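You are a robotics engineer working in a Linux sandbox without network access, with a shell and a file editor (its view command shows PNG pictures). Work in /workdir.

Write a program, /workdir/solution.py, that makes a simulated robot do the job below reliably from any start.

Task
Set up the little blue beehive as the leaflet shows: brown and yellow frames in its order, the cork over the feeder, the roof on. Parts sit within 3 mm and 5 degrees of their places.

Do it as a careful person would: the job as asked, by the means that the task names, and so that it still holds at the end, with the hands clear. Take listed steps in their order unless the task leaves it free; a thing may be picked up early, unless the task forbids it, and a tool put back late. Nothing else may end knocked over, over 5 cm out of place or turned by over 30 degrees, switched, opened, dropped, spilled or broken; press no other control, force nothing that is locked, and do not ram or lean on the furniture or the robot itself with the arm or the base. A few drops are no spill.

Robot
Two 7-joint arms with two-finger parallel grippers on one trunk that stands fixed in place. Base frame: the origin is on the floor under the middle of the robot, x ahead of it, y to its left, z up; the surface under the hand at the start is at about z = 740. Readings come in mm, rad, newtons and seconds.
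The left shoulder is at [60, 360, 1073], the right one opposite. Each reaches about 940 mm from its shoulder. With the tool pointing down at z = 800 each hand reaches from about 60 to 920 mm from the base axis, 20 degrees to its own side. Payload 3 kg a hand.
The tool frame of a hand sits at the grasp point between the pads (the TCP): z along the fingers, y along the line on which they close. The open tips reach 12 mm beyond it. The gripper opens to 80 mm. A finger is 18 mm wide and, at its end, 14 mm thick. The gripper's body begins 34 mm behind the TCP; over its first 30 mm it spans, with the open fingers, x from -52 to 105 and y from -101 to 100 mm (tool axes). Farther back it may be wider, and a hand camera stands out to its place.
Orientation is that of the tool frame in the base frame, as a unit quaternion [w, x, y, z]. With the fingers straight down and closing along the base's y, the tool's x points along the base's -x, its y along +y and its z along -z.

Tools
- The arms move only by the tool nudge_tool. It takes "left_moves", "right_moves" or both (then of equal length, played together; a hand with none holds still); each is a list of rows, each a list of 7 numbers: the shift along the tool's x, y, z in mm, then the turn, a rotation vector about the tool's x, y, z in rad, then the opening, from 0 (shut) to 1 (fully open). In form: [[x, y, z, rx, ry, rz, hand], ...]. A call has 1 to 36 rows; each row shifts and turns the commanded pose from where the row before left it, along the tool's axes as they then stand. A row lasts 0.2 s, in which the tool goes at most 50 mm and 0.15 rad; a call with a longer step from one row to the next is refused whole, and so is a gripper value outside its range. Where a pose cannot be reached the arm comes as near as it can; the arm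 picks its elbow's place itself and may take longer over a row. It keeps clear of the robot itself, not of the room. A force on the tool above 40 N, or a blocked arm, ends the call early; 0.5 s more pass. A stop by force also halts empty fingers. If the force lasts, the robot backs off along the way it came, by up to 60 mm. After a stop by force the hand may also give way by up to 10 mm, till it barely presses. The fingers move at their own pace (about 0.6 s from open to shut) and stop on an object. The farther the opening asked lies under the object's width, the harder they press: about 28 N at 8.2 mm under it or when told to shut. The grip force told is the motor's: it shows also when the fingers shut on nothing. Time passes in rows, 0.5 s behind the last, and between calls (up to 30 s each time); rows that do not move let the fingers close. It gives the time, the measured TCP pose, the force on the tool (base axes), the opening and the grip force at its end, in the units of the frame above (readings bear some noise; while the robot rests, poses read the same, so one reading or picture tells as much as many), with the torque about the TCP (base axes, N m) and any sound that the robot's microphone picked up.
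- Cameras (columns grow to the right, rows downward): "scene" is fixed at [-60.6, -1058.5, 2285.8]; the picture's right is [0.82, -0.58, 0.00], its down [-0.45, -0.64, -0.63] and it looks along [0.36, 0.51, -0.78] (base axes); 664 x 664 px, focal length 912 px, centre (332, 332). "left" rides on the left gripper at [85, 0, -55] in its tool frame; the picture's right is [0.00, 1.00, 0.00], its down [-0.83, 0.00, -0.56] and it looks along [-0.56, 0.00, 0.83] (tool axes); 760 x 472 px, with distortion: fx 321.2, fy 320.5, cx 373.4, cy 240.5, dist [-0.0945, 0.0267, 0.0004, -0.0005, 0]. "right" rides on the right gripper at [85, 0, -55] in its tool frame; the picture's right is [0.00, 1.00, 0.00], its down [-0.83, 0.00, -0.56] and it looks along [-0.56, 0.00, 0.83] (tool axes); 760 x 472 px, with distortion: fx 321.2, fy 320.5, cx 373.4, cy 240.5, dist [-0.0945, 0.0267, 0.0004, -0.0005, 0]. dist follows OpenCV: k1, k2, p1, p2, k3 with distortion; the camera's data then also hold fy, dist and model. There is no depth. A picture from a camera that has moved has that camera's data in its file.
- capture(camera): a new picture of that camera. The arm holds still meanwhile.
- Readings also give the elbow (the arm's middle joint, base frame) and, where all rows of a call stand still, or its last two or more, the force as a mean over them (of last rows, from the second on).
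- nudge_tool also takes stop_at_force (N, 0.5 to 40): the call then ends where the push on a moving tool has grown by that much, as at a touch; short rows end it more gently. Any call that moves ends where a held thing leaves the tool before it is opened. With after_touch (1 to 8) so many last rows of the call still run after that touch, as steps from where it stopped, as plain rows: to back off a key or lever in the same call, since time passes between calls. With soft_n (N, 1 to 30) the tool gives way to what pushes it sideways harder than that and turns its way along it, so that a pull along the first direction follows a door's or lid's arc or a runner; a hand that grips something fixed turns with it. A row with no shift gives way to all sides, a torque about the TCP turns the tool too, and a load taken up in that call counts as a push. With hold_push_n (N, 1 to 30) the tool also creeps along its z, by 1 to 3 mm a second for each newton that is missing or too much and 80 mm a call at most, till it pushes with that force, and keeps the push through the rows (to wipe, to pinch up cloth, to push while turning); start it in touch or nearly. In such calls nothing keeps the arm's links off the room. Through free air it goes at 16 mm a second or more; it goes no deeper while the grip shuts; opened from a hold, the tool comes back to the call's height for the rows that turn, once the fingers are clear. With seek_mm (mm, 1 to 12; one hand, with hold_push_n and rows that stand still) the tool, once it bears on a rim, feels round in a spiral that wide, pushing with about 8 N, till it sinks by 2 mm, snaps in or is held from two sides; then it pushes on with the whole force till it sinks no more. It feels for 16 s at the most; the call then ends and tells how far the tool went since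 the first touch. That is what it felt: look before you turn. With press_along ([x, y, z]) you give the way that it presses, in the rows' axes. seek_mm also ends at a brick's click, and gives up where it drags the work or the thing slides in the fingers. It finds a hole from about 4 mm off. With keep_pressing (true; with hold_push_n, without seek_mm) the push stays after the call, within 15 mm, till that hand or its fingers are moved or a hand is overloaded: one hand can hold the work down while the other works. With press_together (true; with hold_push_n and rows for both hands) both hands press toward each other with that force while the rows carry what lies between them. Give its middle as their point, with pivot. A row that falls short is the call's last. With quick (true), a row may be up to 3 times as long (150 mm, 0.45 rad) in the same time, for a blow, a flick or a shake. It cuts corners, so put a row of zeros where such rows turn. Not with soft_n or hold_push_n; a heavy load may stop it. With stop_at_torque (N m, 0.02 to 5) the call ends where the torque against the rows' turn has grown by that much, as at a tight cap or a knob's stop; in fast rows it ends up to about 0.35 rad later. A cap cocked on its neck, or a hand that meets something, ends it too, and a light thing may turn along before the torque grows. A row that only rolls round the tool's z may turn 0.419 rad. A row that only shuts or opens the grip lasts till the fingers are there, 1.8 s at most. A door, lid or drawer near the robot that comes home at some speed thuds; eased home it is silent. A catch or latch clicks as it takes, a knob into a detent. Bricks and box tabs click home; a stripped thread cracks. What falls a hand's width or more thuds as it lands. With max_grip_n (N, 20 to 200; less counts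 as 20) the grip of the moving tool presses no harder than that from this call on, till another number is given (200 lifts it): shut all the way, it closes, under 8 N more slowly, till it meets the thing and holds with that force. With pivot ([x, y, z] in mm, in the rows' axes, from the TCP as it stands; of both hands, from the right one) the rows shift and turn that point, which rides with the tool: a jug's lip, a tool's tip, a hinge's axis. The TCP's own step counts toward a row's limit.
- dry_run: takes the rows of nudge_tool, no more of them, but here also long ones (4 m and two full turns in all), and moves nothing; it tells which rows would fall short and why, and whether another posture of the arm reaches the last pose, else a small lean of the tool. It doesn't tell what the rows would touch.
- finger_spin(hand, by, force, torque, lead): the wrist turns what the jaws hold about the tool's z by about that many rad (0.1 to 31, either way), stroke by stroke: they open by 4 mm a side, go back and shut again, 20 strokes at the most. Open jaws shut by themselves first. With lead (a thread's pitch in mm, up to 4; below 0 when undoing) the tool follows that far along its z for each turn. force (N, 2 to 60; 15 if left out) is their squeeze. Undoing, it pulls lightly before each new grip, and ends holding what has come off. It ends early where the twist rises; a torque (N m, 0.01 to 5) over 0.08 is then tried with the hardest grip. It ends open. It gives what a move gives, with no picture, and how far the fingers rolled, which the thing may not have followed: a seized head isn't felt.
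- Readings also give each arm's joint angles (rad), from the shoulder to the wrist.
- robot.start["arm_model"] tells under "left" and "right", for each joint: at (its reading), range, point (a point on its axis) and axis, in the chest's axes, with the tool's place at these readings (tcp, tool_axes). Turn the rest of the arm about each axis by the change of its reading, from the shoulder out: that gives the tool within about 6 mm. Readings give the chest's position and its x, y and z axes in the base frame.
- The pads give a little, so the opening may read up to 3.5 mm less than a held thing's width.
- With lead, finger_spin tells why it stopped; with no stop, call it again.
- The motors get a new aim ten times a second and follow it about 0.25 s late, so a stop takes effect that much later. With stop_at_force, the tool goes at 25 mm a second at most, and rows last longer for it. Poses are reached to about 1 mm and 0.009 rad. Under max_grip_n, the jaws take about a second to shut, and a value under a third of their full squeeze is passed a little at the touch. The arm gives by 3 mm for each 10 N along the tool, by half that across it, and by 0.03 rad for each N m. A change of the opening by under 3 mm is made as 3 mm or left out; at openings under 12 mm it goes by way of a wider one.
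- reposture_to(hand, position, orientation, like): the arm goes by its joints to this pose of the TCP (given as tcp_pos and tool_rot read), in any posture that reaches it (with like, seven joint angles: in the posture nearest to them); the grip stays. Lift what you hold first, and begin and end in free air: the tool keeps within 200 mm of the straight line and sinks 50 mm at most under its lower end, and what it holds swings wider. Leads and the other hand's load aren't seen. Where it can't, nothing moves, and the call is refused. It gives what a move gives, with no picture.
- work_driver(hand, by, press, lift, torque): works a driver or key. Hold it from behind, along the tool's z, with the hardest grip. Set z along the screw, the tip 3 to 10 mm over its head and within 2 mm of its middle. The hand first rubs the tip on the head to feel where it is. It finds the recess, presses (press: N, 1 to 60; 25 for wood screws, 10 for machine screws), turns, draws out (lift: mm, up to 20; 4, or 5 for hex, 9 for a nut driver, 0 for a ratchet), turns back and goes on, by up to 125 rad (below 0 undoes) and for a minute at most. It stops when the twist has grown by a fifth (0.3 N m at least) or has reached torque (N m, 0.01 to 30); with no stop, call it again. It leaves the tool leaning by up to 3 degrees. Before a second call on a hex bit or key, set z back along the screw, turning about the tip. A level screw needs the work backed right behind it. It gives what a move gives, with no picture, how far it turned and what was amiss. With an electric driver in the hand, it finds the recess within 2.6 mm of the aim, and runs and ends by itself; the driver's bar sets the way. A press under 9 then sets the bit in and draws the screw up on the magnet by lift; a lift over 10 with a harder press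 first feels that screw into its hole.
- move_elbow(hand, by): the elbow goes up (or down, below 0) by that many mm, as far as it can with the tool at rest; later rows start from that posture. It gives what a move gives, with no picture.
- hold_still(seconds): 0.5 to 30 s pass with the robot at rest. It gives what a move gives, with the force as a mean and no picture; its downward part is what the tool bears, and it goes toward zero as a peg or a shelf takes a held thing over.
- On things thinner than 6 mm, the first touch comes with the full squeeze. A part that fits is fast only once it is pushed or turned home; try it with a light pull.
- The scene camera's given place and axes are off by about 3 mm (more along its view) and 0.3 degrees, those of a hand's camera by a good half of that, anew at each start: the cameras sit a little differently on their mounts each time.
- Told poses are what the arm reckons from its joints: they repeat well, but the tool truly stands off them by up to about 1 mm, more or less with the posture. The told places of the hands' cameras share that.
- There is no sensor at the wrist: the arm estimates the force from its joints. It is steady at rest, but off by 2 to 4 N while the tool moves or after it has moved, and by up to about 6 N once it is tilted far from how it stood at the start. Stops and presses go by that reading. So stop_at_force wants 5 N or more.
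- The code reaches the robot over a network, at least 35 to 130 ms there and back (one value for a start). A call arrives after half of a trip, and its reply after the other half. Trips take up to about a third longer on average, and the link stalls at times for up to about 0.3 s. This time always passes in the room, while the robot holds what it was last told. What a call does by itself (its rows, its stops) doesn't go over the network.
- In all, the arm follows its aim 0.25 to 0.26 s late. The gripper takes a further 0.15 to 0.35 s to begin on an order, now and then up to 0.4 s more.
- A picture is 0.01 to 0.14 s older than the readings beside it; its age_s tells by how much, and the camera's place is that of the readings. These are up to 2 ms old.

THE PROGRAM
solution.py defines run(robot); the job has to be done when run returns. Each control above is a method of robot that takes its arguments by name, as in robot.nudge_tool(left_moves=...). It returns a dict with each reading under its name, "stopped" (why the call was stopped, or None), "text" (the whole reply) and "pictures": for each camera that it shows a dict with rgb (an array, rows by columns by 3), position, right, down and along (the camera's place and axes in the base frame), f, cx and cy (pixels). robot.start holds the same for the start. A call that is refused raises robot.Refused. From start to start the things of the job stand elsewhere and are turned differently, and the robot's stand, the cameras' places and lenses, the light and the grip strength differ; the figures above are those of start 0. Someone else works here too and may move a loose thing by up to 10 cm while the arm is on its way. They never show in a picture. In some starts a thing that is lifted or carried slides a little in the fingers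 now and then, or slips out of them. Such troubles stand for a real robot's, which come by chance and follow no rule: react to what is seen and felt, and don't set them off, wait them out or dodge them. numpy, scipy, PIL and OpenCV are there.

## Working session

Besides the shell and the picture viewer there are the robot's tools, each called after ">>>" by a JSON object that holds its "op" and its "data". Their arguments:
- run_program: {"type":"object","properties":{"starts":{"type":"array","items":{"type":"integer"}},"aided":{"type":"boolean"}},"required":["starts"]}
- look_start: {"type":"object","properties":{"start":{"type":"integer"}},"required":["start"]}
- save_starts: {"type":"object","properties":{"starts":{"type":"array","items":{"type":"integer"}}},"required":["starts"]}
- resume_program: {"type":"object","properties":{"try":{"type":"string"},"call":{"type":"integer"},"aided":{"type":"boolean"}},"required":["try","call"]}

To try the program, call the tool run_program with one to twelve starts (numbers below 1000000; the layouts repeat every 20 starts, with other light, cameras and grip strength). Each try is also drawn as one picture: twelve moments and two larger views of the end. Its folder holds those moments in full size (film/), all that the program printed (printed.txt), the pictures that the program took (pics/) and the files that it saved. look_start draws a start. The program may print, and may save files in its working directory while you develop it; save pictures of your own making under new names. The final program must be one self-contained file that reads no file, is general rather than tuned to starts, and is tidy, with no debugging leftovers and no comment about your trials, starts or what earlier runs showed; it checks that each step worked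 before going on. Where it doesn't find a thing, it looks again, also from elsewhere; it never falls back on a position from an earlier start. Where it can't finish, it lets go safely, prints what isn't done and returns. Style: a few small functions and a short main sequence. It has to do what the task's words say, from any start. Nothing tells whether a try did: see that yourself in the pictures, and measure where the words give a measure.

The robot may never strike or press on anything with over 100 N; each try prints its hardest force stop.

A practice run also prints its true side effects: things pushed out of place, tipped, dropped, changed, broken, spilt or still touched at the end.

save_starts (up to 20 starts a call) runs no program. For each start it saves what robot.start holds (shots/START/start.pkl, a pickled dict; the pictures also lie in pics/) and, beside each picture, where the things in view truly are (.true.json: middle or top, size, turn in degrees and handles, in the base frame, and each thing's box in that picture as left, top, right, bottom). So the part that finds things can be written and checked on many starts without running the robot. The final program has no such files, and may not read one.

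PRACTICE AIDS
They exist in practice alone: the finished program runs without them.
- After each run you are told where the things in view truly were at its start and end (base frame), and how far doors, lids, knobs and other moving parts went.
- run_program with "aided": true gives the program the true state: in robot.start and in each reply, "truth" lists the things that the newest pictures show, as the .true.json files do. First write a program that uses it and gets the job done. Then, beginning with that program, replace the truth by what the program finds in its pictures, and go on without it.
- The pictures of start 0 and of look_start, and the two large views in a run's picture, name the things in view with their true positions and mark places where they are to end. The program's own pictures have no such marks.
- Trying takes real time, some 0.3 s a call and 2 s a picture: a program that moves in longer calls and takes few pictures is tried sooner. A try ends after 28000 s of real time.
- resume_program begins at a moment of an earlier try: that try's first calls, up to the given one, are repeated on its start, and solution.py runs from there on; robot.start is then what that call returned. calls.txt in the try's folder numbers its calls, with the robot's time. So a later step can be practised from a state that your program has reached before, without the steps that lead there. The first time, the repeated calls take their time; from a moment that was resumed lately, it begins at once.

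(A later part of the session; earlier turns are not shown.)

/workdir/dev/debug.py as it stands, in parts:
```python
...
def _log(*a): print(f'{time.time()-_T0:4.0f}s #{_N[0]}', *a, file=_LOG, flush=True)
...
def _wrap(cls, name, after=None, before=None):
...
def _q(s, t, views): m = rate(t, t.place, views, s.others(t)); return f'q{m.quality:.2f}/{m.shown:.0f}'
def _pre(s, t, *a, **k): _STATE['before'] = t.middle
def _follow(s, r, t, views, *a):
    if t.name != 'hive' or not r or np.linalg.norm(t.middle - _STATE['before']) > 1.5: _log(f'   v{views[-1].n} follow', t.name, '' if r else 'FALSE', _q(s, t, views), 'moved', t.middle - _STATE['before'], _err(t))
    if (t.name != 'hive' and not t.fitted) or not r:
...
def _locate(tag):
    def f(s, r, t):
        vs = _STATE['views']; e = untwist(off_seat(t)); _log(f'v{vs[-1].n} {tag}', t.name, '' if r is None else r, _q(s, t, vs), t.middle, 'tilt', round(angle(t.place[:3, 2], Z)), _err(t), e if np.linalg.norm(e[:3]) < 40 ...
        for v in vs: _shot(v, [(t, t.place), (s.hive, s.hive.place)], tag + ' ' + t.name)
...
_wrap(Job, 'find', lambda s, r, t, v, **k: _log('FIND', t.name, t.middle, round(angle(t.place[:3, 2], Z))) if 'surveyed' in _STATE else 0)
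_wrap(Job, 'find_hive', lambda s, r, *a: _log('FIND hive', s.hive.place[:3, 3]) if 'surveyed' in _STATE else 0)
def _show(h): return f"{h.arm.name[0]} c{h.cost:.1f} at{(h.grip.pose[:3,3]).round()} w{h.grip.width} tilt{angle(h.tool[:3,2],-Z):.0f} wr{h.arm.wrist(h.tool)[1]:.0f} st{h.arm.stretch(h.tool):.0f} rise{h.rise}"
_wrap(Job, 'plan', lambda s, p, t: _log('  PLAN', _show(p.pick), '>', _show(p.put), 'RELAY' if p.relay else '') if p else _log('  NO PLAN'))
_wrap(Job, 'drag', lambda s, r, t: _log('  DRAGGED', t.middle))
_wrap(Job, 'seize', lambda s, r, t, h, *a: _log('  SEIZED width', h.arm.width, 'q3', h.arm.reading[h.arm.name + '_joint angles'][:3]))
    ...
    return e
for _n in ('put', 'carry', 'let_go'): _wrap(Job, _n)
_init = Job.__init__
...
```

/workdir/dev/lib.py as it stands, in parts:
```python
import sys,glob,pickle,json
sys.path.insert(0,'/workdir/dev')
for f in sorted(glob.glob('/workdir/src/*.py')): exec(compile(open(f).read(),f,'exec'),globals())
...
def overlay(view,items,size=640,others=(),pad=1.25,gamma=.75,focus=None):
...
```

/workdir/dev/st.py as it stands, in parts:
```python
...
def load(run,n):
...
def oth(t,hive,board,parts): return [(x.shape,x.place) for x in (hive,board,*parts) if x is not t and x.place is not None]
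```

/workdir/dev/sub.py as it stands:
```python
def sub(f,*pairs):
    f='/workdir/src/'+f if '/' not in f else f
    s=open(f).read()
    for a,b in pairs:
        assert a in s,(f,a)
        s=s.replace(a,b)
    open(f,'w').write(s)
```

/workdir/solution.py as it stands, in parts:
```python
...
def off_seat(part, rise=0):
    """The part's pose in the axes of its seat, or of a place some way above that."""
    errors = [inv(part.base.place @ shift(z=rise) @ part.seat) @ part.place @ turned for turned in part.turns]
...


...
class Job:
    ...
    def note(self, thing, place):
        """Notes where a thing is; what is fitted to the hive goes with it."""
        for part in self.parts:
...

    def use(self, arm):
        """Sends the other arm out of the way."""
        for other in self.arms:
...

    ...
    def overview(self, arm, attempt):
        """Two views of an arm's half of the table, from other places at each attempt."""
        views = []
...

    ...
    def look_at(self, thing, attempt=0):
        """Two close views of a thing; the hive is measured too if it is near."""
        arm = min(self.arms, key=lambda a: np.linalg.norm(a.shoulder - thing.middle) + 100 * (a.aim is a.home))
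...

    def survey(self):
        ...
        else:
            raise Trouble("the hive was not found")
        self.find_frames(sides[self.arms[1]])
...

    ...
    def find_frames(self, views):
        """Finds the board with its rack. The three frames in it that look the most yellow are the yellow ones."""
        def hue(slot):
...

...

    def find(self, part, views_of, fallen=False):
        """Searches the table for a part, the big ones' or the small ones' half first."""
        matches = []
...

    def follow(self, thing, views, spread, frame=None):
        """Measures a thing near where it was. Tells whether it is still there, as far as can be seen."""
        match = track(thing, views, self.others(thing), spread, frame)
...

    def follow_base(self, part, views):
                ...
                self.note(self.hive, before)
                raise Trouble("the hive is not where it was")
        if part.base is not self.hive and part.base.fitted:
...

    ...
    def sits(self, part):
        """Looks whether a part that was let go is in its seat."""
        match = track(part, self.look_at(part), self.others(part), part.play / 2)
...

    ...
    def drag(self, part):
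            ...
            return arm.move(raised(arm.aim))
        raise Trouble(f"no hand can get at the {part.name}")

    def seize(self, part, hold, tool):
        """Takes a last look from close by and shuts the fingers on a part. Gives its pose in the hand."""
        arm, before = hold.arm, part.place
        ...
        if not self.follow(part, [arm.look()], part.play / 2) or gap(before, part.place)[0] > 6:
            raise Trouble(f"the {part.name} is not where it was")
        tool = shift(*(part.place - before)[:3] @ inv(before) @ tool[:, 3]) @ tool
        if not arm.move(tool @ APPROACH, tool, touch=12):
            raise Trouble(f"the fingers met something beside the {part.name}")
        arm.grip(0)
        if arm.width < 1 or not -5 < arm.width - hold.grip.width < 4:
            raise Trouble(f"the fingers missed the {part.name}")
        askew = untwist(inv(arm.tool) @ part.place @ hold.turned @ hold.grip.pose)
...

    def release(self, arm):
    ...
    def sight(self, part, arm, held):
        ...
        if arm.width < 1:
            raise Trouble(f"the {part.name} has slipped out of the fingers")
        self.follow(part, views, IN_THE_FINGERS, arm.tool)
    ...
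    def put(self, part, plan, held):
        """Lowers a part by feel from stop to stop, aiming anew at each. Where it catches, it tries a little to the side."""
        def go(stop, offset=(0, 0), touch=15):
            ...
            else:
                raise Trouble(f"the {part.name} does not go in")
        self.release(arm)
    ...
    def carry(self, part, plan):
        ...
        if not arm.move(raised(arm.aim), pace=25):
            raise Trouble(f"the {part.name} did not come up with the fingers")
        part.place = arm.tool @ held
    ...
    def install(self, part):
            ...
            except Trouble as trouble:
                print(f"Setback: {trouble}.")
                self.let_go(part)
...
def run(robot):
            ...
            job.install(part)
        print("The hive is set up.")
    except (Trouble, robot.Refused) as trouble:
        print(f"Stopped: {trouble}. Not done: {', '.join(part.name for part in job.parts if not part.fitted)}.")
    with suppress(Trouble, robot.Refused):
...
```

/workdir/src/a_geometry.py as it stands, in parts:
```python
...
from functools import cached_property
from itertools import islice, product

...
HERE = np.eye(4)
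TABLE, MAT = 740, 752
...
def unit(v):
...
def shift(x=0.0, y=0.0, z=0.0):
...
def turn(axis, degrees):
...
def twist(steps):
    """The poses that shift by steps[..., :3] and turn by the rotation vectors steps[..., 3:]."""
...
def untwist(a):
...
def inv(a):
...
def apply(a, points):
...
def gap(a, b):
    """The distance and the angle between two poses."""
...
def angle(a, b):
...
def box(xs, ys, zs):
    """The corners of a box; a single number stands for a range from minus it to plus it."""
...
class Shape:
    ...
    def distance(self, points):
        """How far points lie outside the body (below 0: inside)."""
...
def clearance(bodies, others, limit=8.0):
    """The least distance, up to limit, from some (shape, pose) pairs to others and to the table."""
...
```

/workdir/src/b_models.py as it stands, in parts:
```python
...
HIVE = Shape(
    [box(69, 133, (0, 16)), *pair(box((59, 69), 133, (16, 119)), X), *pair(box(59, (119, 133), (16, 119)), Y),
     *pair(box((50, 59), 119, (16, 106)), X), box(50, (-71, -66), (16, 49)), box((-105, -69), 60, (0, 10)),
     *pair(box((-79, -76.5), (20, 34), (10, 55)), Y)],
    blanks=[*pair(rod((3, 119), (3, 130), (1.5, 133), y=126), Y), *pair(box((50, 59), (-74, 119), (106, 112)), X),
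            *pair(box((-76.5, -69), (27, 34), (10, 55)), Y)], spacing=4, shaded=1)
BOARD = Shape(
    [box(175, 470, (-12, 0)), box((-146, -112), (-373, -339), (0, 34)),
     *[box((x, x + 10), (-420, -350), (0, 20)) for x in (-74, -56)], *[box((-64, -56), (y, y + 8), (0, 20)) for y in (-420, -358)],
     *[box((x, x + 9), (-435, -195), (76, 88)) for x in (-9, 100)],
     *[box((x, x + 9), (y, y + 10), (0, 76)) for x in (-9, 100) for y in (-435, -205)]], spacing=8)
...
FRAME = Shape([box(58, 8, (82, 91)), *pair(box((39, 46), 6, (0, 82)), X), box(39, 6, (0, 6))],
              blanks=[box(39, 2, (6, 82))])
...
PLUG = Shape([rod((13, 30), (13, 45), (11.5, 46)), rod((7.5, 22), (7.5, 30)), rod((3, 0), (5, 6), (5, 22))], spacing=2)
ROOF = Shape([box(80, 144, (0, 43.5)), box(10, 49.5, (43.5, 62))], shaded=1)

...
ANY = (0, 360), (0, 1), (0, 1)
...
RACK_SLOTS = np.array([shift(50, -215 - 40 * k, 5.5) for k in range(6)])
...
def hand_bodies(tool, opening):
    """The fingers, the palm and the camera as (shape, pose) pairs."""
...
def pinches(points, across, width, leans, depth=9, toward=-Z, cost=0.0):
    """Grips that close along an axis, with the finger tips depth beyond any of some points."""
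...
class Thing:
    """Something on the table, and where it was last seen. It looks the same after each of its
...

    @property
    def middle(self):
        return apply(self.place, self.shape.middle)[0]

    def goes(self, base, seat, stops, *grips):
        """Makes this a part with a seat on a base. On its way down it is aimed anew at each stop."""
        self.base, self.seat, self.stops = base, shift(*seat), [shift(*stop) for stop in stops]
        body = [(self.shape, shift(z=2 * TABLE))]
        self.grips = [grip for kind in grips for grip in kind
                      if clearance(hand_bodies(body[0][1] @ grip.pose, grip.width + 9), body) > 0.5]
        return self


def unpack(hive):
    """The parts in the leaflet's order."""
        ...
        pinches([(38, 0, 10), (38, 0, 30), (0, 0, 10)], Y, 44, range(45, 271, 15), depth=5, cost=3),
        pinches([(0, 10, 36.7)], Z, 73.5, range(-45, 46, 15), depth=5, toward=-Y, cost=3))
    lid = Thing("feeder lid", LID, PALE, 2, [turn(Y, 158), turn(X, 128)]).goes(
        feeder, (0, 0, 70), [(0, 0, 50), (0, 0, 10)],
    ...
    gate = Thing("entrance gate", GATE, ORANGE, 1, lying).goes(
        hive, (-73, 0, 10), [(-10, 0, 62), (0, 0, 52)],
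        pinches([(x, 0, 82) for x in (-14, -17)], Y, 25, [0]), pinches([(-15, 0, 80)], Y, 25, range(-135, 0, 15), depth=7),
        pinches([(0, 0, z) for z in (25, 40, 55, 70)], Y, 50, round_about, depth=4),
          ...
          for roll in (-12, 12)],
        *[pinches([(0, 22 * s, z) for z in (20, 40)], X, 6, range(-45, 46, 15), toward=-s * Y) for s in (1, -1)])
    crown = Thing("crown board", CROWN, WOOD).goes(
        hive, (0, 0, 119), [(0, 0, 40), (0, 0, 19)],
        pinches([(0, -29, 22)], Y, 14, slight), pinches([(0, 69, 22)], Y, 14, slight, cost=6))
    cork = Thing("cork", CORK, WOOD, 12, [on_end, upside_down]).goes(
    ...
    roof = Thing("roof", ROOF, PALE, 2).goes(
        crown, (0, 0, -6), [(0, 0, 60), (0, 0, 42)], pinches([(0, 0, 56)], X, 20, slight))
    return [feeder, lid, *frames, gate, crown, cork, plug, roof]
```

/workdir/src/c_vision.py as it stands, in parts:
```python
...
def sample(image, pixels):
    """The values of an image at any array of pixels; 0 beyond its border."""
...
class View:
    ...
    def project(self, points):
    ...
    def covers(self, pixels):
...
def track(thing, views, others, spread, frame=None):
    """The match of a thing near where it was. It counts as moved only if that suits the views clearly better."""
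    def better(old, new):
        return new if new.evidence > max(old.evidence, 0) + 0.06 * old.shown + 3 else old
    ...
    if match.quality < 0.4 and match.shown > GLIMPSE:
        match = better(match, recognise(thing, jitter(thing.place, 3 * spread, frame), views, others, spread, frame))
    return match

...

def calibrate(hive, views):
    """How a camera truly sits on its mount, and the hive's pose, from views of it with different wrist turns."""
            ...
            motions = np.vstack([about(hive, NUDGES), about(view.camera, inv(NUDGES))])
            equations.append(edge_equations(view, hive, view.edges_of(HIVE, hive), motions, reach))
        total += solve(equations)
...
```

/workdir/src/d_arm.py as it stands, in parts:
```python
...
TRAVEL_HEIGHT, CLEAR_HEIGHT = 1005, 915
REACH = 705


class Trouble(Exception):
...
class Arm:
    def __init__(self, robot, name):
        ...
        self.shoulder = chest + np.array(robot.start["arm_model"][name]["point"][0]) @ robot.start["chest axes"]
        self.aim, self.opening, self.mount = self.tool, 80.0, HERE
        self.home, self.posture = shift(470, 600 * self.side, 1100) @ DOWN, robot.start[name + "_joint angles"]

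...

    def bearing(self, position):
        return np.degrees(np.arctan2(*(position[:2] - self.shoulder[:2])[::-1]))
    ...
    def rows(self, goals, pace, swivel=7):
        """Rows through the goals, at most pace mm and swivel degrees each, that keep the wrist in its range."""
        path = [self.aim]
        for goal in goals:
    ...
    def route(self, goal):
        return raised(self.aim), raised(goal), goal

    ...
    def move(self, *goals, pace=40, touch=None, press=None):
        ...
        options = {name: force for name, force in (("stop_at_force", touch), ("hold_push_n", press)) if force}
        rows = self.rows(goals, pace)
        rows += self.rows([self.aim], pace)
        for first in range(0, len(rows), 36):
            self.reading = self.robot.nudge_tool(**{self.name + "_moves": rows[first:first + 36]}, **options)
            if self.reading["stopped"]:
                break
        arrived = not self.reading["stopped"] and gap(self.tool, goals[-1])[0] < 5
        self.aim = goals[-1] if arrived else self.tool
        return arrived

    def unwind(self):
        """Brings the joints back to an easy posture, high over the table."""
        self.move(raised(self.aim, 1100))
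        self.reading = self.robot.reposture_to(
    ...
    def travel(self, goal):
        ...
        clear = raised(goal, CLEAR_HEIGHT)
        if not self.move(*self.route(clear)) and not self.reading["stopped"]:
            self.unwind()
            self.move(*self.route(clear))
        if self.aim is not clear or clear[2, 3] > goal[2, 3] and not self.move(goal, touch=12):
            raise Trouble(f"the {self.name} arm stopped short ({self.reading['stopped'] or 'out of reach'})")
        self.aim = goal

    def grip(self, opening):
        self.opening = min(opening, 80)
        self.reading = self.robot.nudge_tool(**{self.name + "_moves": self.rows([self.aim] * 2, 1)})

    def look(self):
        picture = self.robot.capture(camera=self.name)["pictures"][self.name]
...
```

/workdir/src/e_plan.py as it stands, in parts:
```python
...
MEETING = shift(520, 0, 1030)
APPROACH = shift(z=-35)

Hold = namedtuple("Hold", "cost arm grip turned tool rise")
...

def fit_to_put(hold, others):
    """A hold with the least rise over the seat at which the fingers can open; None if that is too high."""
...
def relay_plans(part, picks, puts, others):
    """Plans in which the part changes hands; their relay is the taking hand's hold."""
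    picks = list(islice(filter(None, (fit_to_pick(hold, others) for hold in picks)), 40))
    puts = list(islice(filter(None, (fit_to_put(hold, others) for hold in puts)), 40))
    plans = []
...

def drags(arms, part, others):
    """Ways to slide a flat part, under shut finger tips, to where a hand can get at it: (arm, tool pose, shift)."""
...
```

View /workdir/start0/pics/000_scene.png

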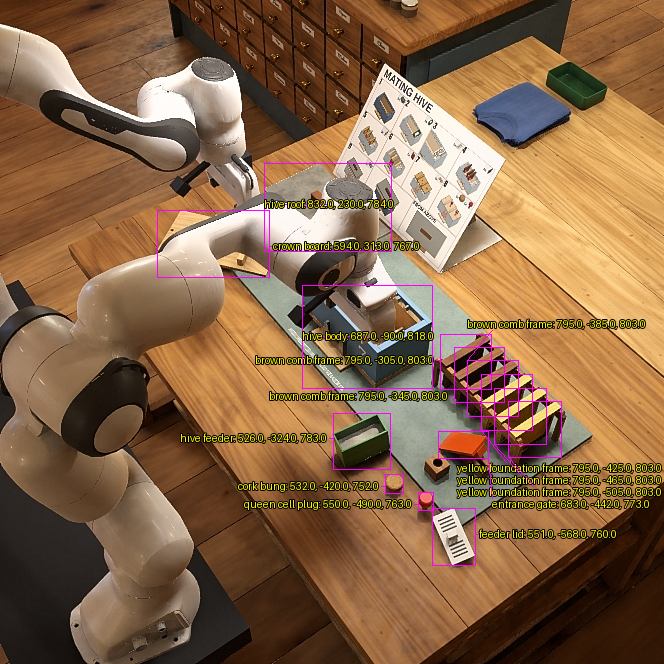

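```bash
cd /workdir/dev && cp -r ../src /workdir/dev/src_011 && python3 - <<'EOF'
from sub import sub
sub('d_arm.py',
("""        self.aim, self.opening, self.mount = self.tool, 80.0, HERE
""","""        self.opening, self.mount = 80.0, HERE
"""),
("""    def bearing(self""","""    @property
    def parked(self):
        return gap(self.tool, self.home)[0] < 30

    def bearing(self"""),
("path = [self.aim]","path = [self.tool]"),
("return raised(self.aim), raised(goal), goal","return raised(self.tool), raised(goal), goal"),
("""        rows = self.rows(goals, pace)
        rows += self.rows([self.aim], pace)
""","""        rows = self.rows(goals, pace) + self.rows([self.tool], pace)
"""),
("""            if self.reading["stopped"]:
                break
        arrived = not self.reading["stopped"] and gap(self.tool, goals[-1])[0] < 5
        self.aim = goals[-1] if arrived else self.tool
        return arrived
""","""            if self.reading["stopped"] or "out of reach" in self.reading["text"]:
                break
        return not self.reading["stopped"] and gap(self.tool, goals[-1])[0] < 10
"""),
("self.move(raised(self.aim, 1100))","self.move(raised(self.tool, 1100))"),
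("""        if not self.move(*self.route(clear)) and not self.reading["stopped"]:
            self.unwind()
            self.move(*self.route(clear))
        if self.aim is not clear or clear[2, 3] > goal[2, 3] and not self.move(goal, touch=12):
            raise Trouble(f"the {self.name} arm stopped short ({self.reading['stopped'] or 'out of reach'})")
        self.aim = goal
""","""        arrived = self.move(*self.route(clear))
        if not arrived and not self.reading["stopped"]:
            self.unwind()
            arrived = self.move(*self.route(clear))
        if not arrived or clear[2, 3] > goal[2, 3] and not self.move(clear, goal, touch=12):
            raise Trouble(f"the {self.name} arm stopped short ({self.reading['stopped'] or 'out of reach'})")
"""),
("self.rows([self.aim] * 2, 1)","self.rows([self.tool] * 2, 1)"),
)
sub('b_models.py',
('''    def goes(self, base, seat, stops, *grips):
        """Makes this a part with a seat on a base. On its way down it is aimed anew at each stop."""
        self.base, self.seat, self.stops = base, shift(*seat), [shift(*stop) for stop in stops]
        body = [(self.shape, shift(z=2 * TABLE))]
        self.grips = [grip for kind in grips for grip in kind
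                      if clearance(hand_bodies(body[0][1] @ grip.pose, grip.width + 9), body) > 0.5]
        return self
''','''    def goes(self, base, seat, stops, *grips, slack=2.2):
        """Makes this a part with a seat on a base. On its way down it is aimed anew at each stop, and
        it has caught on something if it stays more than slack too high."""
        self.base, self.seat, self.stops, self.slack = base, shift(*seat), [shift(*stop) for stop in stops], slack
        aloft, self.grips = shift(z=2 * TABLE), []
        for grip in chain(*grips):
            room = clearance(hand_bodies(aloft @ grip.pose, grip.width + 9), [(self.shape, aloft)], 4)
            if room > 0.5:
                self.grips.append(grip._replace(cost=grip.cost + (4 - room) / 2))
        return self
'''),
("toward=-Y, cost=3))\n    lid","toward=-Y, cost=3), slack=4)\n    lid"),
("hive, (-73, 0, 10), [(-10, 0, 62), (0, 0, 52)]","hive, (-73, 0, 12), [(-10, 0, 60), (0, 0, 50)]"),
("for x in (-14, -17)]","for x in (-15.5, -17.5)]"),
("toward=-s * Y) for s in (1, -1)])","toward=-s * Y) for s in (1, -1)],\n        slack=5)"),
("Y, 14, slight, cost=6))","Y, 14, slight, cost=6), slack=3.5)"),
("crown, (0, 0, -6), [(0, 0, 60), (0, 0, 42)], pinches([(0, 0, 56)], X, 20, slight))","crown, (0, 0, -5), [(0, 0, 60), (0, 0, 42)], pinches([(0, 0, 56)], X, 21, slight), slack=4)"),
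("box(10, 49.5, (43.5, 62))","box(10.5, 49.5, (43.5, 62))"),
)
sub('a_geometry.py',("import islice, product","import chain, islice, product"))
sub('c_vision.py',
('''    """The match of a thing near where it was. It counts as moved only if that suits the views clearly better."""''',
'''    """The match of a thing near where it was. It counts as moved only if that suits the views clearly
    better, and as moved far only in the ways in which it is loose."""'''),
('''        match = better(match, recognise(thing, jitter(thing.place, 3 * spread, frame), views, others, spread, frame))
''','''        loose = spread * (spread > spread.max() / 3.5)
        match = better(match, recognise(thing, jitter(match.place, 3 * loose, frame), views, others, loose, frame))
'''))
s=open('/workdir/src/e_plan.py').read()
s=s[:s.index('def drags(')]+'''def elbow_room(spot, others):
    """How far it is, seen from above, from a spot to the nearest thing that stands on the table."""
    points = np.vstack([apply(place, shape.wire) for shape, place in others])
    return np.linalg.norm(points[points[:, 2] > MAT + 4, :2] - spot[:2], axis=1).min()


def drags(arms, part, others):
    """Ways to slide a part into the open under the shut finger tips: (arm, tool pose, shift)."""
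    columns = np.vstack([part.middle, (part.middle + apply(part.place, part.shape.bounds)) / 2])[:, None] + np.outer(range(60, -30, -1), Z)
    spots = [column[inside.argmax()] for column, inside in zip(columns, part.shape.distance(apply(inv(part.place), columns)) < 0)
             if inside.any()]
    ways = [length * turn(Z, heading)[:3, 0] for length in (30, 60, 90) for heading in range(0, 360, 15)]
    for way in sorted(ways, key=lambda way: way[0] / 10 - elbow_room(part.middle + way, others)):
        if clearance([(part.shape, shift(*way[:2] * share, 6) @ part.place) for share in (0.2, 0.6, 1)], others) > -1:
            for spot, arm, yaw in product(spots, arms, range(0, 360, 15)):
                tool = shift(*spot + 15 * Z) @ turn(Z, yaw) @ DOWN
                if arm.strain(tool) < 2 and clearance(hand_bodies(tool, 0) + hand_bodies(shift(*way) @ tool, 0), others) > 2:
                    yield arm, tool, way


def clear_spot(arm, part, board, others):
    """A pose in which an arm can lay the part in its hand on the bare table in front of the board."""
    def cost(move):
        return arm.strain(move @ arm.tool) - min(elbow_room(apply(move, part.middle)[0], others), 200) / 20

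    height = part.middle[2] - apply(part.place, part.shape.corners)[:, 2].min()
    spots = apply(board, np.linspace((-200 - part.shape.radius, -250, 0), (-200 - part.shape.radius, 250, 0), 11))
    return min((shift(*spot[:2], TABLE + height) @ turn(Z, yaw) @ shift(*-part.middle)
                for spot in spots for yaw in range(0, 360, 30)), key=cost) @ part.place
'''
s=s.replace('''    picks = list(islice(filter(None, (fit_to_pick(hold, others) for hold in picks)), 40))
''','''    picks = free_picks(picks, others)
''').replace('''def fit_to_put(''','''def free_picks(picks, others):
    return sorted(islice(filter(None, (fit_to_pick(hold, others) for hold in picks)), 40), key=lambda hold: hold.cost)


def fit_to_put(''')
open('/workdir/src/e_plan.py','w').write(s)
EOF
cat > /workdir/src/f_job.py <<'EOF'


# ---------------------------------------------------------------- the job

FOUND, STILL_THERE, BEYOND_DOUBT = 0.33, 0.26, 0.4  # the least qualities of matches
ON_THE_MAT = np.array([3, 3, 0.7, 0.1, 0.1, 1.2])
IN_THE_FINGERS = np.array([3, 0.8, 3, 0.8, 4, 0.8])
AIM_OFFSETS = [(0, 0), *[r * turn(Z, a)[:2, 0] for r in (1.2, 2.4) for a in (180, 0, 90, 270, 45, 225, 135, 315)]]


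def off_seat(part, rise=0):
    """The part's pose in the axes of its seat, or of a place some way above that."""
    errors = [inv(part.base.place @ shift(z=rise) @ part.seat) @ part.place @ turned for turned in part.turns]
    return min(errors, key=lambda error: gap(HERE, error)[1])


def seated(part):
    error = off_seat(part)
    offset = apply(error, part.shape.middle)[0] - part.shape.middle
    return np.linalg.norm(offset) < 3.2 and (angle(error[:3, 2], Z) < 8 if part.round else gap(HERE, error)[1] < 4)


class Job:
    def __init__(self, robot):
        self.arms = Arm(robot, "left"), Arm(robot, "right")
        self.hive, self.board = Thing("hive", HIVE, ANY), Thing("board", BOARD, ANY)
        self.parts = unpack(self.hive)
        self.hive_moved = False
        self.holder, self.held, self.source = None, None, None

    def others(self, thing):
        return [(t.shape, t.place) for t in (self.hive, self.board, *self.parts) if t is not thing and t.place is not None]

    def note(self, thing, place):
        """Notes where a thing is; what is fitted to the hive goes with it."""
        for part in self.parts:
            if thing is self.hive and part.fitted:
                part.place = place @ inv(thing.place) @ part.place
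        thing.place = place

    def use(self, arm):
        """Sends the other arm out of the way."""
        for other in self.arms:
            if other is not arm and not other.parked:
                other.travel(other.home)
        return arm

    # ------------------------------------------------------------ finding things

    def overview(self, arm, attempt):
        """Two views of an arm's half of the table, from other places at each attempt."""
        views = []
        for y in (400, 130):
            x, yaw = ((570, 0), (480, 20), (650, -20))[attempt % 3]
            self.use(arm).travel(shift(x, y * arm.side, 1090) @ turn(Z, yaw) @ turn(Y, 14) @ DOWN)
            views.append(arm.look())
        return views

    def look_around(self, arm, target, height, yaws):
        views = []
        for yaw in yaws:
            self.use(arm).travel(arm.vantage(target, height, yaw))
            views.append(arm.look())
        return views

    def look_at(self, thing, attempt=0):
        """Two close views of a thing; the hive is measured too if it is near."""
        arm = min(self.arms, key=lambda a: np.linalg.norm(a.shoulder - thing.middle) + 100 * a.parked)
        height = max(950, apply(thing.place, thing.shape.corners)[:, 2].max() + 100)
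        views = self.look_around(arm, thing.middle, height, np.array([-45, 45]) + 25 * (attempt % 2) * arm.side)
        if np.linalg.norm(thing.middle - self.hive.middle) < 150:
            self.follow_base(thing, views)
        return views

    def survey(self):
        """Finds everything that is to be handled."""
        sides = self.find_hive()
        self.find_frames(sides[self.arms[1]])
        for part in sorted(self.parts, key=lambda part: -part.shape.radius):
            if part.place is None:
                self.find(part, sides.get)

    def find_hive(self):
        """Finds the hive, and learns on it how each camera sits on its mount. Gives each arm's overview."""
        for attempt in range(4):
            sides = {arm: self.overview(arm, attempt) for arm in self.arms}
            views = [some[1] for some in sides.values()]
            guesses = scatter(self.hive, HERE, views, [], np.array([(450, -300), (950, 300)]))
            guesses[:, 2, 3] = MAT
            self.note(self.hive, recognise(self.hive, guesses, views, [], 2 * ON_THE_MAT).place)
            self.hive_moved = not all(self.calibrate(arm, sides[arm]) for arm in reversed(self.arms))
            if not self.hive_moved:
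                return sides
        raise Trouble("the hive was not found")

    def calibrate(self, arm, earlier):
        views = self.look_around(arm, self.hive.middle, 1010, np.array([50, -20, -90]) * arm.side)
        inside = [(part.shape, part.place) for part in self.parts if part.fitted]
        mount, place = calibrate(self.hive.place, views, inside)
        if min(rate(self.hive, place, [view], inside).quality for view in views) < FOUND:
            return False
        arm.mount = mount
        self.note(self.hive, place)
        for view in earlier:
            view.camera = view.told @ mount
        return True

    def find_frames(self, views):
        """Finds the board with its rack. The three frames in it that look the most yellow are the yellow ones."""
        def hue(slot):
            bar = apply(slot, np.linspace((-40, 0, 91), (40, 0, 91), 20))
            return np.median([(sample(v.hsv, pixel)[0] + 90) % 360 for v in views for pixel in v.project(bar) if v.covers(pixel)])

        guesses = jitter(self.hive.place @ shift(40), ON_THE_MAT * (15, 15, 0, 0, 0, 5), count=4000)
        self.board.place = recognise(self.board, guesses, views, self.others(None), ON_THE_MAT).place
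        slots = sorted(self.board.place @ RACK_SLOTS, key=hue)
        slots = [slot for kind in (slots[:3], slots[3:]) for slot in sorted(kind, key=lambda slot: -slot[1, 3])]
        for frame, slot in zip([part for part in self.parts if part.shape is FRAME], slots):
            frame.place = slot

    def find(self, part, views_of, fallen=False):
        """Searches the table for a part, the big ones' or the small ones' half first."""
        matches = []
        for arm in self.arms[::1 if part.shape.radius > 100 else -1]:
            ends = sorted((-100 * arm.side, 700 * arm.side))
            matches.append(search(part, views_of(arm), self.others(part), np.c_[(330, 950), ends], fallen))
            if matches[-1].quality > FOUND:
                break
        part.place = best_of(matches).place

    def follow(self, thing, views, spread, frame=None, least=STILL_THERE, glimpse=GLIMPSE):
        """Measures a thing near where it was. Tells whether it is still there, as far as can be seen."""
        match = track(thing, views, self.others(thing), spread, frame)
        if match.quality > least:
            self.note(thing, match.place)
        return match.quality > STILL_THERE or match.shown < glimpse

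    def follow_base(self, part, views):
        if not self.follow(self.hive, views, ON_THE_MAT, least=BEYOND_DOUBT, glimpse=5 * GLIMPSE):
            self.hive_moved = True
            raise Trouble("the hive is not where it was")
        if part.base is not self.hive and part.base.fitted:
            self.follow(part.base, views, ON_THE_MAT / 2)

    def locate(self, part):
        """Measures a part from two sides, and tells whether it was found. If it is gone, it is
        searched for nearby, then all over the table."""
        for attempt in range(9):
            views, others = self.look_at(part, attempt), self.others(part)
            match = best_of([recognise(part, jitter(part.place, part.play), views, others, part.play, resting=True),
                             search(part, views, others, around(part, 25))])
            if match.quality > FOUND:
                part.place = match.place
                return True
            match = best_of([recognise(part, jitter(part.place, 5 * part.play, count=8000), views, others, part.play, resting=True),
                             search(part, views, others, around(part, 120), fallen=True)])
            if match.quality > FOUND and attempt % 3 < 2:
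                part.place = match.place
            else:
                self.find(part, lambda arm: self.overview(arm, attempt), fallen=attempt > 0)
        return False

    def sits(self, part):
        """Looks whether a part that was let go is in its seat."""
        match = track(part, self.look_at(part), self.others(part), part.play / 2)
        if match.quality > STILL_THERE:
            part.place = match.place
        return match.quality > STILL_THERE and seated(part)

    # ------------------------------------------------------------ moving things

    def plan(self, part):
        for plan in islice(plans(self.arms, part, part.place, self.others(part)), 60):
            poses = [(plan.pick.arm, plan.pick.tool), (plan.put.arm, plan.put.tool)]
            if plan.relay:
                poses += [(plan.pick.arm, giving_pose(plan)), (plan.put.arm, plan.relay.tool)]
            if all(self.use(arm).reaches(tool) for arm, tool in poses):
                return plan
        return None

    def seize(self, part, hold, tool):
        """Takes a last look from close by and shuts the fingers on a part."""
        arm, before = hold.arm, part.place
        arm.opening = opening_for(hold.grip, 4.5)
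        arm.travel(tool @ APPROACH)
        if not self.follow(part, [arm.look()], part.play / 2) or gap(before, part.place)[0] > 6:
            raise Trouble(f"the {part.name} is not where it was")
        tool = shift(*(part.place - before)[:3] @ inv(before) @ tool[:, 3]) @ tool
        if not arm.move(tool @ APPROACH, tool, touch=12):
            raise Trouble(f"the fingers met something beside the {part.name}")
        arm.grip(0)
        if arm.width < 1 or not -5 < arm.width - hold.grip.width < 4:
            raise Trouble(f"the fingers missed the {part.name}")
        askew = untwist(inv(arm.tool) @ part.place @ hold.turned @ hold.grip.pose)
        self.holder, self.held = arm, twist(askew * (IN_THE_FINGERS > 1)) @ inv(hold.grip.pose)

    def lift(self, part, pick):
        self.use(pick.arm)
        self.seize(part, pick, pick.tool)
        self.source = pick.arm.tool @ self.held
        if not pick.arm.move(raised(pick.arm.tool), pace=25):
            raise Trouble(f"the {part.name} did not come up with the fingers")

    def sight(self, part):
        """Measures a part in the fingers, and gives the views."""
        arm = self.holder
        views, part.place = [arm.look()], arm.tool @ self.held
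        if arm.width < 1:
            raise Trouble(f"the {part.name} has slipped out of the fingers")
        self.follow(part, views, IN_THE_FINGERS, arm.tool)
        self.held = inv(arm.tool) @ part.place
        return views

    def hand_over(self, part, plan):
        giver = self.holder
        giver.travel(giving_pose(plan))
        self.sight(part)
        self.seize(part, plan.relay, part.place @ plan.relay.turned @ plan.relay.grip.pose)
        self.source = None
        giver.release()
        giver.move(giver.tool @ shift(z=-60))
        self.use(self.holder)

    def put(self, part, hold):
        """Lowers a part by feel from stop to stop, aiming anew at each. Where it catches, it tries a little to the side."""
        def tool_at(stop, offset=(0, 0)):
            return part.base.place @ shift(*offset) @ stop @ seat @ inv(self.held)

        arm, seat, stops = hold.arm, part.seat @ hold.turned, [*part.stops, shift(z=hold.rise or -1)]
        arm.travel(tool_at(stops[0]))
        self.follow_base(part, self.sight(part))
        for above, below in zip(stops, stops[1:]):
            offsets, lean = list(AIM_OFFSETS), np.zeros(2)
            for _ in range(8):
                offset = offsets.pop(np.argmin([np.hypot(*o) - 0.4 * np.dot(o, lean) for o in offsets]))
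                arm.move(tool_at(above, offset), touch=15)
                arm.move(tool_at(below, offset), touch=8)
                self.follow_base(part, self.sight(part))
                error = off_seat(part, max(below[2, 3], 0))
                if (apply(error, part.shape.bounds) - part.shape.bounds)[:, 2].max() < part.slack:
                    break
                lean = unit(error[:2, 2] + 1e-9)
                arm.move(shift(z=3) @ arm.tool)
            else:
                raise Trouble(f"the {part.name} does not go in")
        arm.release()
        self.holder, part.place = None, part.base.place @ seat

    def set_down(self, part):
        """Lays a part back where it came from, or else on a clear spot."""
        arm = self.use(self.holder)
        arm.move(raised(arm.tool))
        self.sight(part)
        spot = clear_spot(arm, part, self.board.place, self.others(part)) if self.source is None else self.source
        arm.travel(shift(z=110) @ spot @ inv(self.held))
        self.sight(part)
        arm.move(*[shift(z=z) @ spot @ inv(self.held) for z in (110, -3)], touch=8)

    def let_go(self, part):
        """Frees both hands, after setting down what is still held."""
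        for arm in sorted(self.arms, key=lambda arm: arm is self.holder):
            if arm is self.holder and arm.width > 1:
                with suppress(Trouble):
                    self.set_down(part)
                part.place = arm.tool @ self.held
            if arm.opening == 0:
                arm.release()
        self.holder = None

    def unwedge(self, part):
        """Gets a part out of a tight spot: lifted if any grip is free, or else dragged."""
        others = self.others(part)
        for pick in free_picks(holds(self.arms, part, part.place, 14), others):
            if self.use(pick.arm).reaches(pick.tool):
                self.lift(part, pick)
                self.source = None
                return self.let_go(part)
        for arm, tool, way in drags(self.arms, part, others):
            self.use(arm).grip(0)
            arm.travel(shift(z=15) @ tool)
            arm.move(shift(z=-15) @ tool, touch=6)
            arm.move(shift(*way) @ arm.tool, pace=8, press=5)
            part.place = shift(*way) @ part.place
            return arm.move(raised(arm.tool))
        raise Trouble(f"no hand can get at the {part.name}")

    def bring(self, part):
        """One attempt to bring a part from where it lies to its seat."""
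        plan = self.plan(part)
        if plan is None:
            return self.unwedge(part)
        self.lift(part, plan.pick)
        if plan.relay:
            self.hand_over(part, plan)
        self.put(part, plan.put)
        part.fitted = self.sits(part)

    def install(self, part):
        """Tries until a part is seen to sit in its place."""
        for _ in range(10):
            try:
                if self.hive_moved:
                    self.find_hive()
                if not self.locate(part):
                    break
                if seated(part):
                    part.fitted = self.sits(part)
                else:
                    self.bring(part)
                if part.fitted:
                    return
            except Trouble as trouble:
                print(f"Setback: {trouble}.")
                self.let_go(part)
        raise Trouble(f"the {part.name} could not be put in its place")


def run(robot):
    job = Job(robot)
    try:
        job.survey()
        for part in job.parts:
            job.install(part)
        print("The hive is set up.")
    except (Trouble, robot.Refused) as trouble:
        print(f"Stopped: {trouble}. Not done: {', '.join(part.name for part in job.parts if not part.fitted)}.")
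    with suppress(Trouble, robot.Refused):
        job.use(None)
EOF
python3 - <<'EOF'
import sys; sys.path.insert(0,'/workdir/dev')
from sub import sub
sub('d_arm.py',('''    def look(self):''','''    def release(self):
        self.grip(max(self.width + 6, 13))
        self.move(self.tool @ APPROACH, touch=20)

    def look(self):'''),("REACH = 705\n","REACH = 705\nAPPROACH = shift(z=-35)\n"))
sub('e_plan.py',("APPROACH = shift(z=-35)\n",""))
sub('c_vision.py',("def calibrate(hive, views):","def calibrate(hive, views, others):"),("view.edges_of(HIVE, hive)","view.edges_of(HIVE, hive, others)"))
sub('/workdir/dev/debug.py',
("def _follow(s, r, t, views, *a):","def _follow(s, r, t, views, *a, **k):"),
("if t.name != 'hive' or not r or np.linalg","if t.name != 'hive' or not r or rate(t, t.place, views, s.others(t)).quality < .4 or np.linalg"),
("_wrap(Job, 'drag', lambda s, r, t: _log('  DRAGGED', t.middle))","_wrap(Job, 'unwedge', lambda s, r, t: _log('  UNWEDGED', t.middle))\n_wrap(Job, 'set_down', lambda s, r, t: _log('  SET DOWN', t.middle))"),
("('put', 'carry', 'let_go')","('put', 'lift', 'hand_over', 'let_go')"),
("'' if r is None else r,","'' if r else 'FALSE',"),
("_wrap(Job, 'find_hive',","_cal = Job.calibrate\n_wrap(Job, 'calibrate', lambda s, r, a, e: _log('  CAL', a.name, r, _q(s, s.hive, _STATE['views'])))\n_wrap(Job, 'find_hive',"),
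)
EOF
sh /workdir/dev/build.sh; cat /workdir/dev/lib.py | head -20
```

```text
1270 solution.py
import sys,glob,pickle,json
sys.path.insert(0,'/workdir/dev')
for f in sorted(glob.glob('/workdir/src/*.py')): exec(compile(open(f).read(),f,'exec'),globals())
from mont import mont
np.set_printoptions(suppress=True,precision=2,linewidth=160)
def overlay(view,items,size=640,others=(),pad=1.25,gamma=.75,focus=None):
    px=[view.project(apply(p,view.edges_of(s,p,others)[0])) for s,p in items]
    allp=np.vstack(px) if focus is None else view.project(focus)
    if len(allp)<2: allp=np.array([[0,0],[760,472]])
    c=(allp.min(0)+allp.max(0))/2; k=size/(pad*np.ptp(allp,axis=0).max()+10)
    M=np.float32([[k,0,size/2-c[0]*k],[0,k,size/2-c[1]*k]])
    im=(255*(np.clip(cv2.warpAffine(view.rgb[:,:,::-1].copy(),M,(size,size),flags=cv2.INTER_CUBIC),0,255)/255)**gamma).astype(np.uint8)
    for q in np.vstack(px): cv2.circle(im,tuple(np.int32(((q-c)*k+size/2)*16)),20,(255,0,255),-1,cv2.LINE_AA,4)
    return im
def refine_planes(shape,obs,reach=2.5,free_pose=False):
    "obs: list of (view, place, others); prints the offset that each axis-aligned face wants"
    keys={}; rows=[]
    E=shape.edges
    for view,place,others in obs:
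        P,D=view.edges_of(shape,place,others)
```

```bash
cd /workdir/dev && python3 - <<'EOF'
from sub import sub
sub('f_job.py',
("""            if arm is self.holder and arm.width > 1:
                with suppress(Trouble):
                    self.set_down(part)
                part.place = arm.tool @ self.held
""","""            if arm is self.holder:
                with suppress(Trouble):
                    self.set_down(part)
                part.place = arm.tool @ self.held
                if arm.width < 1:
                    part.place = shift(z=tops(part.middle[None, :2], self.others(part))[0] - part.heights.min()) @ part.place
"""),
("apply(thing.place, thing.shape.corners)[:, 2].max() + 100","thing.heights.max() + 100"),
("for view in views) < FOUND:","for view in views) < STILL_THERE:"))
sub('e_plan.py',("apply(part.place, part.shape.corners)[:, 2].min()","part.heights.min()"))
sub('b_models.py',("""    def goes(self""","""    @property
    def heights(self):
        return apply(self.place, self.shape.corners)[:, 2]

    def goes(self"""))
EOF
cat > t5.py <<'EOF'
from st import *
import time
from types import SimpleNamespace as NS
for s in (0,3,6,7,14,15):
    run=f'011_start{s}'; pl=pickle.load(open(f'/workdir/runs/{run}/places.pkl','rb')); mounts=pickle.load(open(f'/workdir/runs/{run}/state0.pkl','rb'))['mounts']
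    qs=[]
    for n in range(5,11):
        v,hive,board,parts=load(run,n); v.camera=v.told@mounts[v.d['arm']=='right']; qs.append(rate(hive,pl[0],[v],[]).quality)
    vs=[load(run,n)[0] for n in (3,4)]
    for v in vs: v.camera=v.told@mounts[1]
    out=[]
    for off in ((0,0,0),(70,70,5),(-90,30,-8)):
        t0=time.time()
        g=jitter(pl[0]@shift(40+off[0],off[1])@turn(Z,off[2]),ON_THE_MAT*(15,15,0,0,0,5),count=4000)
        m=recognise(board,g,vs,[(HIVE,pl[0])],ON_THE_MAT); out.append((np.round(gap(m.place,pl[1]),1).tolist(),round(m.quality,2),round(time.time()-t0)))
    print(s,np.array(qs),out,untwist(inv(pl[0])@pl[1]))
EOF
cat > t6.py <<'EOF'
from st import *
import time
vs=[load('011_start15',n)[0] for n in (39,40)]; v,hive,board,parts=load('011_start15',40)
print([ (x['name'],x['centre']) for x in v.d['truth'] if 'brown' in x['name']])
p=parts[4] if np.linalg.norm(parts[4].middle[:2]-hive.middle[:2])>150 and np.linalg.norm(parts[3].middle[:2]-hive.middle[:2])<150 else parts[3]
print([q.middle for q in parts[2:5]])
for k in (3,4):
  p=parts[k]; src=pickle.load(open('/workdir/runs/011_start15/places.pkl','rb'))[2+k]
  for start in (p.place,src,src):
    t0=time.time(); m=recognise(p,jitter(start,5*p.play,count=8000),vs,oth(p,hive,board,parts),p.play,resting=True); print(k,apply(m.place,p.shape.middle),round(angle(m.place[:3,2],Z)),round(m.quality,2),round(time.time()-t0))
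EOF
export OMP_NUM_THREADS=1; (python3 t5.py > /tmp/t5.txt 2>&1 &) ; python3 t6.py; sleep 45; cat /tmp/t5.txt
```

```text
[('brown comb frame', [796.0, -104.0, 853.0]), ('brown comb frame', [795.0, -145.0, 803.0]), ('brown comb frame', [795.0, -185.0, 803.0])]
[array([ 792.75, -109.49,  861.07]), array([ 795.89, -147.82,  799.17]), array([ 795.92, -187.82,  798.8 ])]
3 [[ 794.34 -144.58  802.49]] 0 0.51 3
3 [[ 794.36 -144.6   802.58]] 0 0.51 3
3 [[ 794.3  -144.6   802.52]] 0 0.5 3
4 [[ 794.13 -183.38  802.79]] 1 0.52 3
4 [[ 793.69 -183.37  802.49]] 1 0.49 4
4 [[ 794.14 -183.38  802.66]] 1 0.51 3
0 [0.68 0.65 0.63 0.72 0.73 0.75] [([1.4, 0.3], np.float64(0.39), 4), ([1.1, 0.3], np.float64(0.38), 3), ([1.0, 0.3], np.float64(0.37), 4)] [40.87  1.54 -0.27  0.09  0.04 -0.12]
3 [0.59 0.58 0.53 0.66 0.66 0.68] [([0.3, 0.1], np.float64(0.4), 4), ([1.1, 0.4], np.float64(0.38), 4), ([1.6, 0.2], np.float64(0.4), 3)] [40.92  1.87 -0.67 -0.1   0.19 -0.04]
6 [0.65 0.65 0.66 0.67 0.68 0.69] [([0.8, 0.0], np.float64(0.36), 3), ([1.3, 0.3], np.float64(0.35), 4), ([3.8, 0.3], np.float64(0.32), 3)] [41.36  1.05 -0.26  0.06  0.03 -0.14]
7 [0.7  0.69 0.71 0.67 0.7  0.72] [([5.2, 0.6], np.float64(0.46), 4), ([0.4, 0.1], np.float64(0.43), 3), ([1.5, 0.3], np.float64(0.41), 3)] [40.67  1.66 -0.07 -0.03  0.04 -0.04]
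14 [0.64 0.64 0.66 0.63 0.64 0.64] [([1.9, 0.3], np.float64(0.39), 3), ([1.0, 0.3], np.float64(0.37), 3), ([8.4, 0.8], np.float64(0.35), 3)] [42.3  -5.43 -0.26  0.38 -0.09 -0.09]
15 [0.62 0.6  0.62 0.65 0.68 0.7 ] [([6.0, 0.6], np.float64(0.37), 4), ([5.6, 0.7], np.float64(0.37), 3), ([0.3, 0.3], np.float64(0.37), 3)] [40.65 -3.23 -1.5   0.54 -0.04  0.09]
```

```bash
cd /workdir/dev && python3 - <<'EOF'
from sub import sub
sub('f_job.py',
("""        guesses = jitter(self.hive.place @ shift(40), ON_THE_MAT * (15, 15, 0, 0, 0, 5), count=4000)
        self.board.place = recognise(self.board, guesses, views, self.others(None), ON_THE_MAT).place
""","""        self.board.place = self.hive.place @ shift(41)
        if not self.follow(self.board, views, ON_THE_MAT / 2):
            guesses = jitter(self.board.place, ON_THE_MAT * (15, 15, 0, 0, 0, 5), count=4000)
            self.board.place = recognise(self.board, guesses, views, self.others(self.board), ON_THE_MAT).place
"""))
EOF
sed -i 's/for k in (3,4):/for k in (2,):/; s/for start in (p.place,src,src)/for start in (p.place,p.place,src,src,src)/' t6.py
cat > t5.py <<'EOF'
from st import *
import time
for s in (0,3,6,7,14,15):
    run=f'011_start{s}'; pl=pickle.load(open(f'/workdir/runs/{run}/places.pkl','rb')); mounts=pickle.load(open(f'/workdir/runs/{run}/state0.pkl','rb'))['mounts']
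    v,hive,board,parts=load(run,3)
    vs=[load(run,n)[0] for n in (3,4)]
    for v in vs: v.camera=v.told@mounts[1]
    out=[]
    for off in ((0,0,0),(70,70,5),(0,50,0),(30,0,0)):
        board.place=pl[0]@shift(41+off[0],off[1])@turn(Z,off[2])
        m=track(board,vs,[(HIVE,pl[0])],ON_THE_MAT/2); out.append((untwist(inv(pl[0])@m.place)[[0,1,2,5]].round(1).tolist(),float(round(m.quality,2))))
    print(s,out)
EOF
export OMP_NUM_THREADS=1; (python3 t5.py > /tmp/t5.txt 2>&1 &) ; python3 t6.py; sleep 25; cat /tmp/t5.txt
```

```text
[('brown comb frame', [796.0, -104.0, 853.0]), ('brown comb frame', [795.0, -145.0, 803.0]), ('brown comb frame', [795.0, -185.0, 803.0])]
[array([ 792.75, -109.49,  861.07]), array([ 795.89, -147.82,  799.17]), array([ 795.92, -187.82,  798.8 ])]
2 [[ 783.58 -155.35  818.68]] 17 0.2 3
2 [[ 787.26 -148.79  835.36]] 19 0.2 3
2 [[ 793.47 -135.62  804.72]] 12 0.25 3
2 [[ 785.85 -127.45  795.24]] 21 0.2 3
2 [[ 791.6  -123.99  782.  ]] 18 0.2 3
```

```bash
cd /workdir/dev && cat > t6.py <<'EOF'
from st import *
vs=[load('011_start15',n)[0] for n in (39,40)]; v,hive,board,parts=load('011_start15',40)
p=parts[2]; src=pickle.load(open('/workdir/runs/011_start15/places.pkl','rb'))[4]; o=oth(p,hive,board,parts)
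st=shift(*(np.array([796,-104,853.])-apply(src,p.shape.middle)[0]))@src
for i in range(3):
  m=recognise(p,jitter(st,p.play*(.3,.3,.3,2,2,2),count=3000),vs,o,p.play/2); print(apply(m.place,p.shape.middle),untwist(inv(st)@m.place),m.quality,m.shown,plausible(p,m.place,o),clearance([(p.shape,m.place)],o,20))
cv2.imwrite('/tmp/t.jpg',np.hstack([overlay(v,[(p.shape,m.place)],500,o,pad=1.8) for v in vs]))
EOF
export OMP_NUM_THREADS=1; python3 t6.py; cat /tmp/t5.txt
```

```text
[[ 784.31 -110.52  847.98]] [ -6.2  -12.7   -4.2   -7.27  -7.5   -8.01] 0.1762491876552002 868.9221638749457 0.8331587065475067 -4.460249047168517
[[ 780.87 -102.16  850.05]] [  6.73   1.34   2.64   0.21 -28.72  -3.27] 0.2003068017810989 928.7773066494469 0.9597331117759609 -3.328800333908063
[[ 788.2  -102.98  850.95]] [  6.67   1.21   0.31   1.05 -18.53  -4.81] 0.19001921269918168 882.381960921753 1.0 -1.2118191005995769
0 [([41.0, 1.7, -0.4, -0.1], 0.37), ([111.0, 70.0, 0.0, 5.0], 0.11), ([40.9, 50.0, -0.0, -0.0], 0.18), ([71.1, 0.1, -0.0, 0.0], 0.16)]
3 [([40.9, 1.7, -0.1, -0.0], 0.4), ([111.0, 70.0, -0.0, 5.0], 0.12), ([41.0, 50.0, -0.0, -0.0], 0.18), ([70.9, 0.1, -0.0, -0.0], 0.19)]
6 [([41.1, 0.1, -0.0, 0.0], 0.32), ([111.0, 70.0, 0.0, 5.0], 0.12), ([41.1, 50.0, -0.0, -0.0], 0.21), ([71.0, 0.1, -0.0, -0.0], 0.17)]
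7 [([40.9, 0.2, -0.0, -0.1], 0.38), ([111.0, 70.0, 0.0, 5.0], 0.11), ([40.9, 50.0, -0.0, -0.0], 0.21), ([49.9, -2.5, -0.0, -1.6], 0.33)]
14 [([41.1, 0.0, 0.0, 0.0], 0.35), ([111.0, 70.0, 0.0, 5.0], 0.1), ([41.1, 50.0, 0.0, -0.0], 0.17), ([41.8, 1.7, 0.0, 0.0], 0.35)]
15 [([40.9, 0.2, -0.0, -0.0], 0.33), ([111.0, 70.0, -0.0, 5.0], 0.1), ([40.9, 50.0, -0.0, -0.0], 0.18), ([40.5, 1.5, -0.0, -0.0], 0.36)]
```

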